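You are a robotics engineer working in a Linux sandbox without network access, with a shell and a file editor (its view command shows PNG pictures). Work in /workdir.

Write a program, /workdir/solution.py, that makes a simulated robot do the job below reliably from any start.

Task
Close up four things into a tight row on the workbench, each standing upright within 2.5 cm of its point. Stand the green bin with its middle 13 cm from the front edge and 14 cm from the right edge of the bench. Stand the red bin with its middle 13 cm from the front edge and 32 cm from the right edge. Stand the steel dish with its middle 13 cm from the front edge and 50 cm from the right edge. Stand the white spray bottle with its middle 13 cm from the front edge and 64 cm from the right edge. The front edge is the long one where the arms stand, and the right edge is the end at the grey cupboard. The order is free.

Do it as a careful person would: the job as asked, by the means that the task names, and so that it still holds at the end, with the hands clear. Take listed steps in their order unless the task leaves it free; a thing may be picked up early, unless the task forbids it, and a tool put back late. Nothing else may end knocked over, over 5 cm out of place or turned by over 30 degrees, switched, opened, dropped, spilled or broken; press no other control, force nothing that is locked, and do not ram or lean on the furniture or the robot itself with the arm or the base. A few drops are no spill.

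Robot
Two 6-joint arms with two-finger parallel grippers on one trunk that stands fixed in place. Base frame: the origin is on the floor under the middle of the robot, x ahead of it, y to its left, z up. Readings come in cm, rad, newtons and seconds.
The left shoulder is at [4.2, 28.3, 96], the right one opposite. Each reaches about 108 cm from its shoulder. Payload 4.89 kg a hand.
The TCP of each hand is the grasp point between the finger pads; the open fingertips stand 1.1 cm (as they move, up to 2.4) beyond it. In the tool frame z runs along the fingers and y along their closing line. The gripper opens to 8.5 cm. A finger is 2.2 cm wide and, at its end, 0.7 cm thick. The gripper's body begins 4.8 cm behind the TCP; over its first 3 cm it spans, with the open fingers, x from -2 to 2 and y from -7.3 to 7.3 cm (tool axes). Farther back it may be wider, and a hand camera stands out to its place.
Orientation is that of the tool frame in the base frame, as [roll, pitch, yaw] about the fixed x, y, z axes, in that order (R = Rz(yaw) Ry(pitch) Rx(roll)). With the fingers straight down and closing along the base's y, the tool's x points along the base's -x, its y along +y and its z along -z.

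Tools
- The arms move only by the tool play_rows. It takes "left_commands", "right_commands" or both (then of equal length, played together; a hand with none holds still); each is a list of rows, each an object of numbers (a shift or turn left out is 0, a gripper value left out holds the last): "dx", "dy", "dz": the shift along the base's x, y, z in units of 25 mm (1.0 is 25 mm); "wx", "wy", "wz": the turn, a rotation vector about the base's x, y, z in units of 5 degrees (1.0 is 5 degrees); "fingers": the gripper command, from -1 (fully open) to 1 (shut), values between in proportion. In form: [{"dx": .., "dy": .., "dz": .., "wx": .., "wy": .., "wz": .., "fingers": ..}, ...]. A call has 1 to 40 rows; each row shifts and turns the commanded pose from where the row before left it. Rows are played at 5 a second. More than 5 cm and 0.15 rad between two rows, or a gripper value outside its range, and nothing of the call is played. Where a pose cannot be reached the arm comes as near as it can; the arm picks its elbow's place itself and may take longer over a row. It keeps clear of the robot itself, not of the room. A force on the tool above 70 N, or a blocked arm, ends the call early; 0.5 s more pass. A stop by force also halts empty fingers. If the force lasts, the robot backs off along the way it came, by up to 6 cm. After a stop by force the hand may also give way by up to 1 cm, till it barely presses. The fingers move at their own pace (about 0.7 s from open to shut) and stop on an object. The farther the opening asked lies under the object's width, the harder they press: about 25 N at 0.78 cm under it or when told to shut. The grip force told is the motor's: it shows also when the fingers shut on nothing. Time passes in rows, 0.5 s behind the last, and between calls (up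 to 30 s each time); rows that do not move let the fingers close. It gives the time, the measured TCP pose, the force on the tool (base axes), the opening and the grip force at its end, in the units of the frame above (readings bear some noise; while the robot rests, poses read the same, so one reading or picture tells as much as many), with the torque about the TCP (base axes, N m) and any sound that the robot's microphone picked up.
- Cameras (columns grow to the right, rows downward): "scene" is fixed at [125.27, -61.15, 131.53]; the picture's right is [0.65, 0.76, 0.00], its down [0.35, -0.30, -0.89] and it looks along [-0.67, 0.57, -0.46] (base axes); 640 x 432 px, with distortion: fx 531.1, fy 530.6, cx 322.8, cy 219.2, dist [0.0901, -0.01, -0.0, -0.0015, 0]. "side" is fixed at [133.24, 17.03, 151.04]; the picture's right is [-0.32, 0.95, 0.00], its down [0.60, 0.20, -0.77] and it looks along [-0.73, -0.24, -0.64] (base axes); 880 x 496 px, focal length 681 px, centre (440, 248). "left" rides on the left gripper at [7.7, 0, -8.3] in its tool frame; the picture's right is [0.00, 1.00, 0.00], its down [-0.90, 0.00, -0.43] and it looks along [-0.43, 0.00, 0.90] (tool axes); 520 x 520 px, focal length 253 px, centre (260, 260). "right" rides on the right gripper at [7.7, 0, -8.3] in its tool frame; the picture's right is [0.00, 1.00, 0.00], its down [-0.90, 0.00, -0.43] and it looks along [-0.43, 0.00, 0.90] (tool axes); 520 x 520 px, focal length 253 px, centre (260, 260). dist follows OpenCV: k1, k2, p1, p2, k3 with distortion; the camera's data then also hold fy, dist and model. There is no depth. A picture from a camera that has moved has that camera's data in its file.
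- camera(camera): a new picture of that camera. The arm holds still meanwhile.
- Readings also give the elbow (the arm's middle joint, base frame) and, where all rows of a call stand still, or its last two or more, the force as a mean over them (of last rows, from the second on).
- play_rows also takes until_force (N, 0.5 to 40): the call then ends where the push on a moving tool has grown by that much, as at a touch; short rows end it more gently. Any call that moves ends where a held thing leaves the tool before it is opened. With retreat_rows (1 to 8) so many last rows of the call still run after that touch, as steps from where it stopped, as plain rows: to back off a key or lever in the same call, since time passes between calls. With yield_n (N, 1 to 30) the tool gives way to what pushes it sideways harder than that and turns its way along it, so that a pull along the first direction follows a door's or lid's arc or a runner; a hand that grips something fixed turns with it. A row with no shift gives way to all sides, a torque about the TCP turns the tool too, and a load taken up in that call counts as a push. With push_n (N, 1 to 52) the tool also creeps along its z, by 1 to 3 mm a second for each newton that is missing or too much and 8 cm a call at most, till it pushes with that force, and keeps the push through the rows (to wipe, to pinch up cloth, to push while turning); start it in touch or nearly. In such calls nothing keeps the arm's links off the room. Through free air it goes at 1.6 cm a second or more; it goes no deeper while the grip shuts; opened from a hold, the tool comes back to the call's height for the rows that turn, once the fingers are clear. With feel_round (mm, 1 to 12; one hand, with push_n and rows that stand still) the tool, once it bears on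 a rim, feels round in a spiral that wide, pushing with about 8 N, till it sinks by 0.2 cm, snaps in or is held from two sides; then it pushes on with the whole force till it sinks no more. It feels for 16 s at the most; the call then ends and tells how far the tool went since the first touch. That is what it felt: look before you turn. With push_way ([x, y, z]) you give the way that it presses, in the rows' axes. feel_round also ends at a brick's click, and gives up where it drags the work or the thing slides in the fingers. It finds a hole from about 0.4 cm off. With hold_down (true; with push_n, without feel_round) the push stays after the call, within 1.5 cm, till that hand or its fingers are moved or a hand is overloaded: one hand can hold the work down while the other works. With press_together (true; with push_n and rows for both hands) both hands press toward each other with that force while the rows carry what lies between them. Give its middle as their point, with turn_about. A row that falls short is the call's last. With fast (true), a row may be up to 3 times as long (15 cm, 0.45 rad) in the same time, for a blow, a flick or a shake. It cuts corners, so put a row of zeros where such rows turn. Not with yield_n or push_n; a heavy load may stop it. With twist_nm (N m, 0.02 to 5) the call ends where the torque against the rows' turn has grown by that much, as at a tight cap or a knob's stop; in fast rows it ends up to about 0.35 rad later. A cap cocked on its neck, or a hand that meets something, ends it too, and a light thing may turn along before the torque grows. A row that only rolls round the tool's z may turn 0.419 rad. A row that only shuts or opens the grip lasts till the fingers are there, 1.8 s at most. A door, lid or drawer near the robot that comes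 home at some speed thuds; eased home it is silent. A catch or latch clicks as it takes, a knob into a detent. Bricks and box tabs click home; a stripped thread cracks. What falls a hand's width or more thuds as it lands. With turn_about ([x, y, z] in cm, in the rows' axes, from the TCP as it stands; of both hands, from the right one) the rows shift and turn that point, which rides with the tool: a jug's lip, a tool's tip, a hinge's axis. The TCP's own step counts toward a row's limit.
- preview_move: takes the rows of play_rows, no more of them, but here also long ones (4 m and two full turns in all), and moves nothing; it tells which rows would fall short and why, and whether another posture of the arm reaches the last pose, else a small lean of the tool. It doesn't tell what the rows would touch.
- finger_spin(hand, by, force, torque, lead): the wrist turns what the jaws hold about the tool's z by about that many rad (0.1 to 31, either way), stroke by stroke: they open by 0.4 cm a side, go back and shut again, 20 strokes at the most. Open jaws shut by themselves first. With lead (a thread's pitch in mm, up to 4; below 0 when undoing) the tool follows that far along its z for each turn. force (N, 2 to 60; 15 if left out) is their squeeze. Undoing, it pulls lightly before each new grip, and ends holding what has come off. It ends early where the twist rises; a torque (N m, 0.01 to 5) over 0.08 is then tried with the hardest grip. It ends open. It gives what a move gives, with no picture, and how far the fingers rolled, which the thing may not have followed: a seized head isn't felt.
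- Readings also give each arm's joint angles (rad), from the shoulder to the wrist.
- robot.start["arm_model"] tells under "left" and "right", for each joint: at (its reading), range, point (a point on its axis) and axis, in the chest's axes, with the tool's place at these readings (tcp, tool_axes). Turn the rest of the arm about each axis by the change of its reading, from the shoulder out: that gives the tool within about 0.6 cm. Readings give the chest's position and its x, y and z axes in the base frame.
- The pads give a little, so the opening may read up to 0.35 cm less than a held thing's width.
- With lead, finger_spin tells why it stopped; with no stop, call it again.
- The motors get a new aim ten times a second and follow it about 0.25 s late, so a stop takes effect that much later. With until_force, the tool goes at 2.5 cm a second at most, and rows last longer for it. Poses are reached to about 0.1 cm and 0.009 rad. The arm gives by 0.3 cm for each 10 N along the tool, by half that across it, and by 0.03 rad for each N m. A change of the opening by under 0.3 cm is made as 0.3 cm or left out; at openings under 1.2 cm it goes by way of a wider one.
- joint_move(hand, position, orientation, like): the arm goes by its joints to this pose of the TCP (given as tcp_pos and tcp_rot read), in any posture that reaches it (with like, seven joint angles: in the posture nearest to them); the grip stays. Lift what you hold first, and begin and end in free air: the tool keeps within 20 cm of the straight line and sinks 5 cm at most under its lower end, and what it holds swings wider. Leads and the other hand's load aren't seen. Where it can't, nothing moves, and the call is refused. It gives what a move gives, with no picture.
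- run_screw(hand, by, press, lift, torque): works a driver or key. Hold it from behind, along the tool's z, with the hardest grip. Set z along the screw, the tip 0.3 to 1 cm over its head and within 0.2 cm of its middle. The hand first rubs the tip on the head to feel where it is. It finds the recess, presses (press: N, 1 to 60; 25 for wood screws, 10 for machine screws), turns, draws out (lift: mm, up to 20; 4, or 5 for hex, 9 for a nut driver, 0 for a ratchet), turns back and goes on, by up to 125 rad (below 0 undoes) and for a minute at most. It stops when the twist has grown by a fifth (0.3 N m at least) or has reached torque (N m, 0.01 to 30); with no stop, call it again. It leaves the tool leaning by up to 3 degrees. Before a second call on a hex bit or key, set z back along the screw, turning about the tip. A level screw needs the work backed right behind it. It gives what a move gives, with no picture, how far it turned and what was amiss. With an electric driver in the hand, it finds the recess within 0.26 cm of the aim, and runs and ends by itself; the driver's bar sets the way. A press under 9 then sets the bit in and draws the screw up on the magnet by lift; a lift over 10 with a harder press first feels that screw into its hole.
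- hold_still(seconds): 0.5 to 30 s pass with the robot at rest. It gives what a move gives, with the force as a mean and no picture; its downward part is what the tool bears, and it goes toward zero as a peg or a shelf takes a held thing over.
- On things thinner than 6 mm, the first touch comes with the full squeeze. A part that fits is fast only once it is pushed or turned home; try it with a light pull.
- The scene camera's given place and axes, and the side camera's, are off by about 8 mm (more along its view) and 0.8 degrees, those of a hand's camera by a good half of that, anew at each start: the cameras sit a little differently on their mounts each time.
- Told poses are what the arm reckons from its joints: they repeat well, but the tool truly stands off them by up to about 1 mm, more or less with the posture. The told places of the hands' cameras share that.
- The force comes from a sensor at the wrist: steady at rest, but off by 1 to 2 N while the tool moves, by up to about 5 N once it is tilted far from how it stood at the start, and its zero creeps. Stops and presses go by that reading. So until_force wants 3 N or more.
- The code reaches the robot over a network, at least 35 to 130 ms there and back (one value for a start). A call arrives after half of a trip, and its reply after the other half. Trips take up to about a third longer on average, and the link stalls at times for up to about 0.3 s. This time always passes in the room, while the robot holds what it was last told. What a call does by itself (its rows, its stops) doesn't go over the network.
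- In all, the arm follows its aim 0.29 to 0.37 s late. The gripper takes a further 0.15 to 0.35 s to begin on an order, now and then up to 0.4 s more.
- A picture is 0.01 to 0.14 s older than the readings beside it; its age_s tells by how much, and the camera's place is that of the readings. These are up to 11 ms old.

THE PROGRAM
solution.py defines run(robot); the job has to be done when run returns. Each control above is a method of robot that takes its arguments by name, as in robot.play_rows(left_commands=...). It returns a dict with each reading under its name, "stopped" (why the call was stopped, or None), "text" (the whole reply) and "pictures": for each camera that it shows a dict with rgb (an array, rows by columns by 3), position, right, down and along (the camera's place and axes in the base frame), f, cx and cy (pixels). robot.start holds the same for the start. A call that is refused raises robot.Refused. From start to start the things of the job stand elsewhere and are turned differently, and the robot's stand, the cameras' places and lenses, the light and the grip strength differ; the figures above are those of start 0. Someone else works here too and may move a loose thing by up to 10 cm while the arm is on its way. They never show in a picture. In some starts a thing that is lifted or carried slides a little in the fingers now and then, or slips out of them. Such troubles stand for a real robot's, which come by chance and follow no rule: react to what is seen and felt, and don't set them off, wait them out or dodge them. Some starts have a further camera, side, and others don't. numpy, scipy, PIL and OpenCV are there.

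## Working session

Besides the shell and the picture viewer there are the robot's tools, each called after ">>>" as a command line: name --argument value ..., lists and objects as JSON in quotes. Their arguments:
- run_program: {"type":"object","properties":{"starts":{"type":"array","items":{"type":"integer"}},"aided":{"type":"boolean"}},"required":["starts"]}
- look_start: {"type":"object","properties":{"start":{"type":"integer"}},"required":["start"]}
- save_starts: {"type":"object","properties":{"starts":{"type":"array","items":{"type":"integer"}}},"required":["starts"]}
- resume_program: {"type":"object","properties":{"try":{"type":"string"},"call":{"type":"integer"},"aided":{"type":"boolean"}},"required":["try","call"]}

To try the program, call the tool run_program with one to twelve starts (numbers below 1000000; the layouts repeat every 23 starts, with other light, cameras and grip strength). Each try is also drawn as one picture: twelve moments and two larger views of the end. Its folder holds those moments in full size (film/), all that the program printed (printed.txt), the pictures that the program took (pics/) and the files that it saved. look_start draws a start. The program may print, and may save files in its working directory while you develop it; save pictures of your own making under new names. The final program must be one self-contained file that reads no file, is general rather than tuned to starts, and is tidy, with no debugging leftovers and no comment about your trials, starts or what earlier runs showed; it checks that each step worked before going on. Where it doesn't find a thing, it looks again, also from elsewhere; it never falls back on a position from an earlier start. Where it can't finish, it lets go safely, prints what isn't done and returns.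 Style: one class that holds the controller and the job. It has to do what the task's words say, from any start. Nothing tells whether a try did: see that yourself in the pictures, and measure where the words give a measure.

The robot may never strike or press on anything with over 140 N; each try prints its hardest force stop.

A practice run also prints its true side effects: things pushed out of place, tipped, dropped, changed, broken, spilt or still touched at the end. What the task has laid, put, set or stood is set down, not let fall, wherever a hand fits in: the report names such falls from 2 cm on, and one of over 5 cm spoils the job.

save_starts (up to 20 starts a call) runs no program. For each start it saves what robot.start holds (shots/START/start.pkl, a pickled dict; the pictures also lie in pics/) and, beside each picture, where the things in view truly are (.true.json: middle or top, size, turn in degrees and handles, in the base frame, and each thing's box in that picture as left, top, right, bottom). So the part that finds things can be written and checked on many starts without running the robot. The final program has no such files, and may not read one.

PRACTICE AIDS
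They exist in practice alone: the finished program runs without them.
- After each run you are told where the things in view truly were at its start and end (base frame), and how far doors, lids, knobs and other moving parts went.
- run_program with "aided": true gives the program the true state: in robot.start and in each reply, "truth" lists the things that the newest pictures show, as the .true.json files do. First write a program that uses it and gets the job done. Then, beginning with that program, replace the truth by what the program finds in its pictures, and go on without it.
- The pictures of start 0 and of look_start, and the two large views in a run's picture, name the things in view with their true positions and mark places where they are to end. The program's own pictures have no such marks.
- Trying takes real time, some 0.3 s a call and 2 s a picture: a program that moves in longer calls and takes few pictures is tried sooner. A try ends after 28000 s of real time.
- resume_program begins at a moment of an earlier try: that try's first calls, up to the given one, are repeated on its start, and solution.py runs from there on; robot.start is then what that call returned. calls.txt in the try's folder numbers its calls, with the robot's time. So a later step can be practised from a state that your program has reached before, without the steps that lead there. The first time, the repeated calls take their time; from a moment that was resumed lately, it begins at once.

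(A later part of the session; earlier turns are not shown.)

```bash
cd /workdir && sed -n '345,$p' core.py
```

```text
        return view

    def snap(self, hand):
        return self.view_of(hand, self.robot.camera(camera=hand)["pictures"][hand])

    def look_from(self, inward, leftward, hand=None):
        """Take a picture from high over a point of the bench's front, by default with the nearer hand."""
        eye = self.bench @ frame((min(inward, FREE_DEPTH - 11.0), leftward, EYE_HEIGHT))
        hand = hand or min(HANDS, key=lambda side: apart(self.arms[side].base, eye[:2, 3]))
        self.use(hand)
        self.travel(hand, self.within_reach(hand, eye @ FINGERS_DOWN @ frame(-CAMERA_MOUNT)))
        self.set_opening(hand, OPEN)
        return self.snap(hand)

    def calibrate(self, hand, views):
        """Find how far the camera sits off its told place, from the outline of the open fingers."""
        half = views[0].opening / 2.0
        lines = []
        for side in (-1, 1):
            inner, outer = side * half, side * (half + 0.75)
            lines += [((1.05, inner, 1.1), (1.05, outer, 1.1)), ((1.05, inner, 1.1), (-1.05, inner, 1.1))]
            lines += [((x, y, 1.1), (x, y, -2.3)) for x, y in ((-1.05, inner), (1.05, inner), (1.05, outer))]
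        ends = place(views[0].tool, lines)
        points = np.linspace(ends[:, 0], ends[:, 1], 12)[1:-1]
        along = np.diff(project(views[0], ends), axis=1)[:, 0]
        across = along[:, ::-1] * (1, -1) / np.linalg.norm(along, axis=1, keepdims=True)
        error = np.zeros(3)
        for span, count, sigma in ((2.0, 27, 1.8), (0.2, 11, 1.0)):
            errors = error + box(*[np.linspace(-span, span, count)] * 3)
            moved = points - (errors @ views[0].tool[:3, :3].T)[:, None, None]
            pixels = project(views[0], moved).reshape(len(errors), -1, 2).astype(np.float32)
            score = 0.0
            for view in views:
                slope = cv2.remap(slopes(view.light, sigma), pixels, None, cv2.INTER_LINEAR)
                contrast = (slope.reshape(moved.shape[:-1] + (2,)) * across).sum(-1)
                score = score + np.sqrt(np.abs(contrast)).mean((1, 2))
            error = errors[np.argmax(score)]
        self.mount_error[hand] = self.mount_error[hand] + error

    # ------------------------------------------------------------------ the bench

    def bench_yaw(self):
        return np.degrees(np.arctan2(self.bench[1, 0], self.bench[0, 0]))

    def from_bench(self, inward, leftward):
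        return place(self.bench, (inward, leftward, 0.0))[:2]

    def to_bench(self, xy):
        return (np.asarray(xy) - self.bench[:2, 3]) @ self.bench[:2, :2]

    def borders(self, view, direction):
        """Points at the bench's height where green floor gives way to grey along a direction."""
        slope = slopes(np.clip((view.over_red + view.over_blue) / 2.0, -0.1, 0.25), 2.5)
        strength = np.linalg.norm(slope, axis=-1)
        rows, columns = np.nonzero((strength > 0.007) & ~grow(view.vivid | view.hidden, 7))
        pixels = np.c_[columns, rows]
        points = on_level(view, pixels, self.bench[2, 3])
        tangent = slope[rows, columns][:, ::-1] * (1, -1) / strength[rows, columns, None]
        along = on_level(view, pixels + tangent, self.bench[2, 3]) - points
        facing = along[:, ::-1] * (-1, 1) @ direction / np.linalg.norm(along, axis=1)
        keep = (facing > 0.85) & (np.linalg.norm(points - view.position[:2], axis=1) < 50.0)
        return points[keep], strength[rows, columns][keep]

    @staticmethod
    def densest(values, weights):
        """The value that most weight gathers round, and which values lie near it."""
        bins = np.arange(values.min() - 2.0, values.max() + 2.0, 0.2)
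        votes = ndimage.gaussian_filter1d(np.histogram(values, bins, weights=weights)[0], 1.5)
        peak = bins[np.argmax(votes)] + 0.1
        return votes.max(), np.abs(values - peak) < 0.9

    def fit_front_edge(self, views, doubt=np.inf):
        """Lay the bench's frame along the longest border that faces the robot, near its last fit."""
        found = [self.borders(view, self.bench[:2, 0]) for view in views]
        points, weights = (np.concatenate(column) for column in zip(*found))
        keep = np.abs(self.to_bench(points)[:, 0]) < doubt
        points, weights = points[keep], weights[keep]
        if weights.sum() < 3.0:
            return False
        slants = np.tan(np.radians(np.arange(-20.0, 20.0, 0.25)))
        fits = [self.densest(points[:, 0] - slant * points[:, 1], weights) for slant in slants]
        near = max(fits, key=lambda fit: fit[0])[1]
        slant, x = np.polyfit(points[near, 1], points[near, 0], 1, w=np.sqrt(weights[near]))
        y, z = self.bench[1:3, 3]
        self.bench = frame((x + slant * y, y, z), -np.degrees(np.arctan(slant)))
        return weights[near].sum() > 3.0

    def right_edge(self, view):
        """How far along the bench's y its right edge shows in a view, or None."""
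        points, weights = self.borders(view, self.bench[:2, 1])
        local = self.to_bench(points)
        keep = (local[:, 0] > 0.5) & (local[:, 0] < 10.0)
        if not keep.any():
            return None
        values, weights = local[keep, 1], weights[keep]
        near = self.densest(values, weights)[1]
        return np.average(values[near], weights=weights[near]) if weights[near].sum() > 0.8 else None

    def find_bench(self):
        """Calibrate the cameras and measure the bench; gives the views taken along its front."""
        first = {hand: self.view_of(hand, self.state["pictures"][hand]) for hand in HANDS}
        for hand in HANDS:
            raised = self.tcp(hand)
            raised[2, 3] = max(raised[2, 3] + 3.0, USUAL_HEIGHT + TRAVEL_HEIGHT + 2.0)
            self.move(hand, [raised])
            self.calibrate(hand, [first[hand], self.snap(hand)])
        views = [self.snap(hand) for hand in HANDS]
        for inward, leftward in ((0.0, 0.0), (15.0, -30.0), (-15.0, -30.0), (0.0, 30.0)):
            if self.fit_front_edge(views):
                break
            views.append(self.look_from(inward, leftward))
        else:
            raise RuntimeError("the bench's front edge was not found")
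        for leftward in (-35.0, -50.0, -65.0, -20.0):
            edge = self.right_edge(self.look_from(5.0, leftward))
            if edge is not None:
                break
        else:
            raise RuntimeError("the bench's right edge was not found")
        self.bench = self.bench @ frame((0.0, edge, 0.0))
        # Seen from over the bench, the side faces of its top are hidden and cannot mislead.
        views = [self.look_from(5.0, leftward) for leftward in (3.0, 14.0, 26.0, 50.0, 74.0)]
        self.measure_height(views[:3])
        self.fit_front_edge(views, doubt=3.0)
        self.bench = self.bench @ frame((0.0, self.right_edge(views[0]) or 0.0, 0.0))
        return views

    def measure_height(self, views):
        """Triangulate the right edge; the height is changed if all the views agree that it is off."""
        sights = []
        for view in views:
            edge = self.right_edge(view)
            if edge is not None:
                aside = self.to_bench(view.position[:2])[1] - edge
                sights.append((edge, aside / (view.position[2] - self.bench[2, 3])))
        rises = [(sights[0][0] - edge) / (lean - sights[0][1]) for edge, lean in sights[1:]]
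        if len(rises) > 1 and (min(rises) > 1.2 or max(rises) < -1.2):
            self.bench[2, 3] += rises[-1]

    # ------------------------------------------------------------------ finding the things

    def standing(self, spot):
        return frame((spot[0], spot[1], self.bench[2, 3]), spot[2])

    def on_bench(self, xy):
        local = self.to_bench(xy)
        return (local[..., 0] > 0.0) & (local[..., 0] < WORK_DEPTH) & (local[..., 1] > 0.0)

    def draw(self, view, kind, spot):
        """How each pixel should look with a thing standing at a spot."""
        pose = self.standing(spot)
        canvas = np.zeros(view.light.shape, np.uint8)
        for look, corners, facing in PARTS[kind]:
            corners = place(pose, corners)
            if facing is None or (view.position - corners[0]) @ pose[:3, :3] @ facing > 0.0:
                fill(canvas, project(view, corners), look)
        return canvas

    def fit_shape(self, view, kind, evidence, seeds):
        """The spot, sought from the best seeds, at which a shape covers the most evidence."""
        for image in evidence.values():
            image[view.hidden] = 0.0

        def cost(spot):
            canvas = self.draw(view, kind, spot)
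            x, y, w, h = cv2.boundingRect(canvas)
            part = np.s_[y:y + h, x:x + w]
            return -sum(float(image[part][canvas[part] == look].sum()) for look, image in evidence.items())

        def refine(spot, size):
            simplex = spot + size * np.r_[np.zeros((1, 3)), np.diag([1.0, 1.0, 8.0])]
            return optimize.minimize(cost, spot, method="Nelder-Mead", options={
                "initial_simplex": simplex, "xatol": 0.08, "fatol": np.inf, "maxfev": 60}).x

        spots = [np.array(seed) for seed in seeds if seed is not None]
        for count, size in ((12, 2.0), (3, 0.8), (1, 0.3)):
            spots = [refine(spot, size) for spot in sorted(spots, key=cost)[:count]]
        return np.r_[spots[0][:2], wrap(spots[0][2])]

    def share_in_view(self, view, points):
        """The share of some points that a view shows."""
        pixels = np.round(project(view, points)).astype(int)
        inside = ((pixels >= 0) & (pixels < view.light.shape[::-1])).all(1)
        return np.count_nonzero(~view.hidden[pixels[inside, 1], pixels[inside, 0]]) / len(points)

    @staticmethod
    def blobs(mask, least):
        """The middles of a mask's largest patches."""
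        _, _, stats, middles = cv2.connectedComponentsWithStats(mask.astype(np.uint8))
        order = 1 + np.argsort(-stats[1:, cv2.CC_STAT_AREA])
        return [middles[k] for k in order[:8] if stats[k, cv2.CC_STAT_AREA] >= least]

    def find_bin(self, view, name, expected):
        """A bin, by the outline of its colour."""
        over_red, over_blue = blur(view.over_red, 0.8), blur(view.over_blue, 0.8)
        green = (over_red > 0.22) & (over_blue > 0.24)
        red = (over_red < -0.27) & (np.abs(over_blue) < 0.25)
        own, other = (green, red) if name == "green bin" else (red, green)
        own = ndimage.binary_fill_holes(ndimage.binary_opening(own & ~view.hidden))
        middles = [on_level(view, blob, self.bench[2, 3] + 8.0) for blob in self.blobs(own, 1000)]
        seeds = [(*xy, yaw) for xy in middles if self.on_bench(xy) for yaw in range(0, 360, 30)]
        if not seeds:
            return None
        evidence = {BODY: np.where(own, 1.0, np.where(other, -0.3, -1.0))}
        spot = self.fit_shape(view, "bin", evidence, seeds + [expected])
        canvas = self.draw(view, "bin", spot)
        usable = ~view.hidden & ~other
        inside, around = (canvas == BODY) & usable, grow(canvas, 8) & ~grow(canvas, 2) & usable
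        if inside.sum() < 1000 or own[inside].mean() < 0.85 or not self.on_bench(spot[:2]):
            return None
        rim = place(self.standing(spot), oval(11.75, 7.5, 12.5, 24, 0.4))
        clear = own[(canvas == BODY) & ~view.hidden].mean() > 0.88 and own[around].sum() < 0.15 * around.sum()
        return spot, clear and self.share_in_view(view, rim) > 0.6

    def find_dish(self, view, expected):
        """The dish, by the circles of its rim and its floor."""
        step, half = 0.15, 45.0
        offsets = np.arange(-half, half, step)
        xy = view.position[:2] + np.stack(np.meshgrid(offsets, offsets), -1)
        span = np.arange(-56, 57) * step
        spokes = span + 1j * span[:, None]
        usable = ~view.hidden & ~view.vivid
        scores = []
        for radius, height in DISH_RINGS:
            level = np.dstack([xy, np.full(xy.shape[:2], self.bench[2, 3] + height)])
            pixels = project(view, level).astype(np.float32)
            shown = cv2.remap(usable.astype(np.uint8), pixels, None, cv2.INTER_NEAREST) > 0
            light = cv2.remap(view.light, pixels, None, cv2.INTER_LINEAR)
            slope = (slopes(light, 0.7) - slopes(light, 2.5)) @ (1.0, 1.0j)
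            lines = slope ** 2 / (np.abs(slope) ** 2 + 0.025 ** 2) * ~grow(~shown, 3)
            ring = np.exp(-0.5 * ((np.abs(spokes) - radius) / 0.13) ** 2)
            ring = ring / ring.sum() * np.exp(2j * np.angle(spokes))
            scores.append(cv2.filter2D(lines.real, -1, ring.real) + cv2.filter2D(lines.imag, -1, ring.imag))
        score = (0.65 * scores[0] + 0.35 * scores[1]) * self.on_bench(xy)
        best = np.unravel_index(np.argmax(score), score.shape)
        if score[best] < (0.15 if apart(xy[best], expected) < 1.5 else 0.27) or scores[1][best] < 0.1:
            return None
        return np.r_[xy[best], 0.0], score[best] > 0.38

    def find_bottle(self, view, expected):
        """The bottle, by its orange parts and its white outline."""
        over_red, over_blue, light = (blur(image, 0.7) for image in (view.over_red, view.over_blue, view.light))
        plain = np.maximum(np.abs(over_red), np.abs(over_blue)) < 0.2
        pixels = np.argwhere(plain & ~view.hidden)
        top = tuple(pixels[self.on_bench(on_level(view, pixels[:, ::-1], self.bench[2, 3]))].T)
        if len(top[0]) < 500:
            return None
        unclipped = np.clip((WHITE - light) / 0.25, 0.0, 1.0)      # glare bleaches the colour cast out
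        over_red, over_blue = (image - unclipped * np.median(image[top]) for image in (over_red, over_blue))
        orange = (over_blue > 0.13) & (-2.0 * over_blue < over_red) & (over_red < 0.45 * over_blue)
        orange &= (light > 3.7) & ~view.hidden
        plain &= ~orange
        bright = plain & (light > np.median(light[top]) + 0.04)
        white = np.tanh((light - blur(light, 5.0)) / 0.05) * plain - 0.6 * ~bright - 0.6 * ~plain
        seeds = []
        for blob, mark, yaw in itertools.product(self.blobs(orange, 25), BOTTLE_MARKS, range(0, 360, 30)):
            xy = on_level(view, blob, self.bench[2, 3] + mark[2]) - place(frame(yaw=yaw), mark)[:2]
            if self.on_bench(xy):
                seeds.append((*xy, yaw))
        if not seeds:
            return None
        evidence = {BODY: white, TRIM: np.where(orange, 2.5, -2.0), LABEL: np.where(orange, 2.0, -0.5)}
        spot = self.fit_shape(view, "bottle", evidence, seeds + [expected])
        canvas = self.draw(view, "bottle", spot) * ~view.hidden
        body, trim, label = (canvas == look for look in (BODY, TRIM, LABEL))
        explained = orange[grow(trim | label, 3)].sum() / max(1, orange[grow(canvas, 10)].sum())
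        enough = 0.45 if apart(spot, expected) < 1.5 else 0.6
        if body.sum() < 300 or bright[body].mean() < enough or explained < 0.75:
            return None
        trim_match, label_match = (orange[part].mean() if part.sum() > least else 0.0
                                   for part, least in ((trim, 150), (label, 300)))
        if max(trim_match, label_match) < enough or not self.on_bench(spot[:2]):
            return None
        head = place(self.standing(spot), np.linspace(BOTTLE_MARKS[0], (2.0, 0.0, 26.0), 8))
        return spot, trim_match > 0.55 and explained > 0.85 and self.share_in_view(view, head) > 0.7

    def find(self, view, name, expected=None):
        """A thing's spot in a view (None if it does not show), and whether it showed clearly."""
        kind = THINGS[name][0]
        if kind == "bin":
            found = self.find_bin(view, name, expected)
        else:
            found = (self.find_dish if kind == "dish" else self.find_bottle)(view, expected)
        return found or (None, False)

    def take_stock(self, view):
        """Note what a view shows in passing: things still in their place, and hints at the others."""
        for name in THINGS:
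            if name in self.fresh:
                continue
            spot, clear = self.find(view, name, self.spots.get(name))
            if clear and apart(spot, self.spots.get(name)) < 1.0:
                self.fresh.add(name)
            elif spot is not None and (clear or name not in self.hints):
                self.hints[name] = spot

    def confirm(self, name, guess, hand):
        """Look for a thing round a guess, till it shows clearly there or alike from two sides."""
        if guess is None:
            return False
        glimpsed = False
        for offset in VIEWPOINTS[THINGS[name][0]]:
            view = self.look_from(*(self.to_bench(guess[:2]) + offset), hand)
            spot, clear = self.find(view, name, guess)
            off = apart(spot, guess)
            if (clear and off < 4.0) or (glimpsed and off < 1.0):
                self.spots[name] = spot
                self.hints.pop(name, None)
                self.fresh.add(name)
                self.take_stock(view)
                return True
            if clear or off < 15.0:
                guess, glimpsed = spot, True
        return False

    def locate(self, name, hand=None):
        """Get a sure, fresh sight of a thing; search along the bench if it is not where it was."""
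        self.fresh.discard(name)
        if any(self.confirm(name, known.pop(name, None), hand) for known in (self.spots, self.hints)):
            return True
        stations = sorted(range(24, 121, 24), key=lambda leftward: abs(leftward - THINGS[name][1][1]))
        for inward, leftward in itertools.product((4.0, -8.0), stations):
            self.take_stock(self.look_from(inward, leftward))
            if self.confirm(name, self.hints.pop(name, None), hand):
                return True
        self.searches[name] += 1
        return False

    # ------------------------------------------------------------------ planning a move

    def goal(self, name):
        return self.from_bench(*THINGS[name][1])

    def miss(self, name):
        """How far a thing stands from its point."""
        return apart(self.spots.get(name), self.goal(name))

    def room(self, points, name):
        """The least distance from some points to any thing but the named one."""
        least = np.inf
        for other, spot in self.spots.items():
            if other == name:
                continue
            local = place(np.linalg.inv(self.standing(spot)), points)
            for half_x, half_y, corner, foot, top in SOLIDS[THINGS[other][0]]:
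                beyond = np.maximum(np.abs(local[:, :2]) - (half_x - corner, half_y - corner), 0.0)
                level = np.linalg.norm(beyond, axis=1) - corner
                upright = np.maximum(foot - local[:, 2], local[:, 2] - top)
                least = min(least, np.where(upright > 0.0, np.hypot(np.maximum(level, 0.0), upright),
                                            level).min())
        return least

    def grips(self, name):
        """Ways to hold a thing: tool pose in its frame, opening, depth, turns at both ends, cost."""
        kind, yaw, square = THINGS[name][0], self.spots[name][2], self.bench_yaw()
        if kind == "dish":
            for side, first, last in itertools.product((-1, 1), range(0, 121, 30), range(0, 121, 30)):
                tool = frame((0.0, 7.3 * side, 4.4), roll=-DISH_FLARE * side) @ FINGERS_DOWN
                cost = 0.004 * abs(first - last) + 0.002 * (first + last)
                yield tool, 4.5, 0.2, square + side * first, square + side * last, cost
            return
        flip = 0.0 if abs(wrap(yaw - square)) <= 90.0 else 180.0
        for lean in (0.0, 8.0, 16.0):
            hang = frame(yaw=flip, pitch=-lean) @ FINGERS_DOWN
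            if kind == "bottle":
                yield frame((0.0, 0.0, 25.4)) @ hang, 7.0, 1.6, yaw, square + flip, 0.03 * lean
                continue
            for side, (opening, depth, cost) in itertools.product((-1, 1), ((4.5, 1.8, 0.0), (2.2, 0.4, 0.6))):
                tool = frame((0.3, 7.3 * side, 12.5 - depth), roll=-2.0 * side) @ hang
                yield tool, opening, depth, yaw, square + flip, cost + 0.03 * lean

    def route(self, name, end):
        """The corners of a free way for a thing, near the front edge if it can be; None if blocked."""
        start = self.spots[name]
        end = np.r_[end[:2], start[2] + wrap(end[2] - start[2])]
        here, there = self.to_bench(start[:2]), self.to_bench(end[:2])
        bends = sorted([tuple((here + there) / 2.0), (here[0], there[1]), (there[0], here[1])])
        half_x, half_y, corner, _, _ = SOLIDS[THINGS[name][0]][0]
        outline = oval(half_x, half_y, 2.0, 48, max(0.15, corner / half_x))

        def gaps(bend):
            middle = np.r_[self.from_bench(*bend), (start[2] + end[2]) / 2.0]
            spots = np.r_[np.linspace(start, middle, 8), np.linspace(middle, end, 8)]
            return [self.room(place(self.standing(spot), outline), name) for spot in spots]

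        for wanted in (1.5, 0.3):
            for bend in bends:
                room = gaps(bend)
                if room[-1] > 0.3 and min(room) >= min(wanted, room[0] - 0.2, room[-1] - 0.2):
                    return [self.from_bench(*bend), end[:2]]
        return None

    def plan(self, name, share=1.0):
        """The hand, grip and way with the most room that take a thing (a share of the way) home."""
        start = self.spots[name]
        end = start[:2] + share * (self.goal(name) - start[:2])
        best, routes = None, {}
        for tool, opening, depth, first, last, cost in self.grips(name):
            key = start[2] if THINGS[name][0] == "dish" else last
            if key not in routes:
                routes[key] = self.route(name, np.r_[end, key])
            if routes[key] is None:
                continue
            turns = first + wrap(last - first) * np.array([0.0, 0.5, 1.0])
            corners = np.c_[np.array([start[:2], *routes[key]]), turns]
            held = [self.standing(spot) @ tool for spot in corners]
            back = frame((0.0, 0.0, -(depth + 5.0)))
            poses = [held[0] @ back, held[-1] @ back] + [
                self.standing(spot) @ tool for a, b in zip(corners, corners[1:]) for spot in np.linspace(a, b, 3)]
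            shell = hand_points(opening)
            swept = np.concatenate([place(pose, shell) for pose in poses])
            room = min(3.5, self.room(swept, name))
            cost += 0.2 * max(0.0, self.to_bench(swept[:, :2])[:, 0].max() - FREE_DEPTH)
            for hand in HANDS:
                links = [self.arm_points(hand, pose) for pose in poses]
                if any(link is None for link in links):
                    continue
                arm_room = min(12.0, self.room(np.concatenate(links), name) - ARM_RADIUS)
                least = min(room, arm_room)
                stretch = max(apart(pose[:2, 3], self.arms[hand].base) for pose in held)
                grip = (name, hand, tool.tobytes())
                score = least + 0.08 * arm_room - cost - 0.01 * stretch - 0.2 * self.setbacks[grip]
                if least > 0.2 and (best is None or score > best.score):
                    best = SimpleNamespace(score=score, grip=grip, hand=hand, opening=opening, tool=tool,
                                           held=held, back=back, spot=start, end=corners[-1])
        return best

    # ------------------------------------------------------------------ moving a thing

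    def still_there(self, name, plan):
        """Look from close by whether the thing stands where the plan has it."""
        view = self.snap(plan.hand)
        spot, _ = self.find(view, name, plan.spot)
        if spot is None:
            return False
        if apart(spot, plan.spot) < 1.2 and abs(wrap(2.0 * (spot[2] - plan.spot[2]))) < 20.0:
            return True
        # A thing that overfills the picture has no sure spot there, but its outline must agree.
        seen, planned = ((self.draw(view, THINGS[name][0], at) > 0) & ~view.hidden for at in (spot, plan.spot))
        return (seen & planned).sum() > 0.88 * (seen | planned).sum()

    def reach_for(self, name, plan):
        """Bring the open fingers round the thing; False if it is gone or something is in the way.

        Where the close looks have twice belied a sure sight from above, that sight and touch decide.
        """
        hand, hover = plan.hand, plan.held[0] @ plan.back

        def in_place():
            return self.balks[name] % 3 == 2 or self.still_there(name, plan)

        self.use(hand)
        self.set_opening(hand, plan.opening)
        if not (self.travel(hand, hover) and in_place()):
            return False
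        if self.move(hand, [plan.held[0]], 5.0, until_force=5.0) and in_place():
            return True
        self.move(hand, [hover], 8.0)
        return False

    def carry(self, name, plan):
        """Grip, lift, carry and set down; False if the thing did not hang freely all the way.

        The carry begins with a small dip and ends at once at any change of force, so that a thing
        that has slid down to the bench, or has met another, is not dragged on.
        """
        hand, up = plan.hand, frame((0.0, 0.0, LIFT))
        empty = self.load(hand)
        self.in_hand = plan
        self.play(hand, [{"fingers": 1.0}])
        self.move(hand, [frame((0.0, 0.0, LIFT + 0.5)) @ plan.held[0]], 4.0)
        lifted = self.load(hand) - empty > LEAST_WEIGHT
        carried = lifted and self.move(hand, [up @ pose for pose in plan.held], 8.0, until_force=3.0)
        self.let_go()
        stands = self.tcp(hand) @ np.linalg.inv(plan.back)
        self.spots[name] = np.r_[(stands @ np.linalg.inv(plan.tool))[:2, 3], plan.end[2]]
        return carried

    def let_go(self):
        """Set down what is held, by touch, open the fingers and draw the hand back."""
        plan = self.in_hand
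        rest = self.tcp(plan.hand)
        rest[2, 3] = plan.held[0][2, 3] - 0.4
        self.move(plan.hand, [rest], 2.0, until_force=6.0)
        self.set_opening(plan.hand, plan.opening)
        self.in_hand = None
        self.move(plan.hand, [self.tcp(plan.hand) @ plan.back], 8.0)

    def shift(self, name, share):
        """One try at taking a thing home; False if there is no free way for it now."""
        plan = self.plan(name, share)
        if plan is None:
            return False
        self.tries[name] += 1
        still_astray = self.locate(name, plan.hand) and self.miss(name) > SETTLED
        plan = self.plan(name, share) if still_astray else None
        if plan is not None:
            reached = self.reach_for(name, plan)
            self.balks[name] = 0 if reached else self.balks[name] + 1
            if not (reached and self.carry(name, plan)):
                self.setbacks[plan.grip] += 1
            self.fresh.clear()
            self.locate(name, plan.hand)
            if self.miss(name) < apart(plan.spot, self.goal(name)) - 3.0:
                self.tries[name] = 0
        return True

    # ------------------------------------------------------------------ the job

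    def close_up(self):
        """Look at all the things and move one, again and again, until each is at its point."""
        while True:
            for name in THINGS:
                if name not in self.fresh and self.searches[name] < MAX_SEARCHES:
                    self.locate(name)
            astray = [name for name in THINGS if name in self.spots
                      and self.miss(name) > SETTLED and self.tries[name] < MAX_TRIES]
            if not any(self.shift(name, share) for share in (1.0, 0.6) for name in astray):
                return

    def run(self):
        try:
            for view in self.find_bench():
                self.take_stock(view)
            self.close_up()
        except (RuntimeError, self.robot.Refused) as trouble:
            print("stopped:", trouble)
            if self.in_hand:
                self.let_go()
        for hand in HANDS:
            self.park(hand)
        for name in THINGS:
            if name not in self.fresh:
                print(f"not done: the {name} was not seen standing on the bench")
            else:
                verdict = "done" if self.miss(name) <= TOLERANCE else "not done"
                print(f"{verdict}: the {name} stands {self.miss(name):.1f} cm from its point")


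def run(robot):
    RowJob(robot).run()
```

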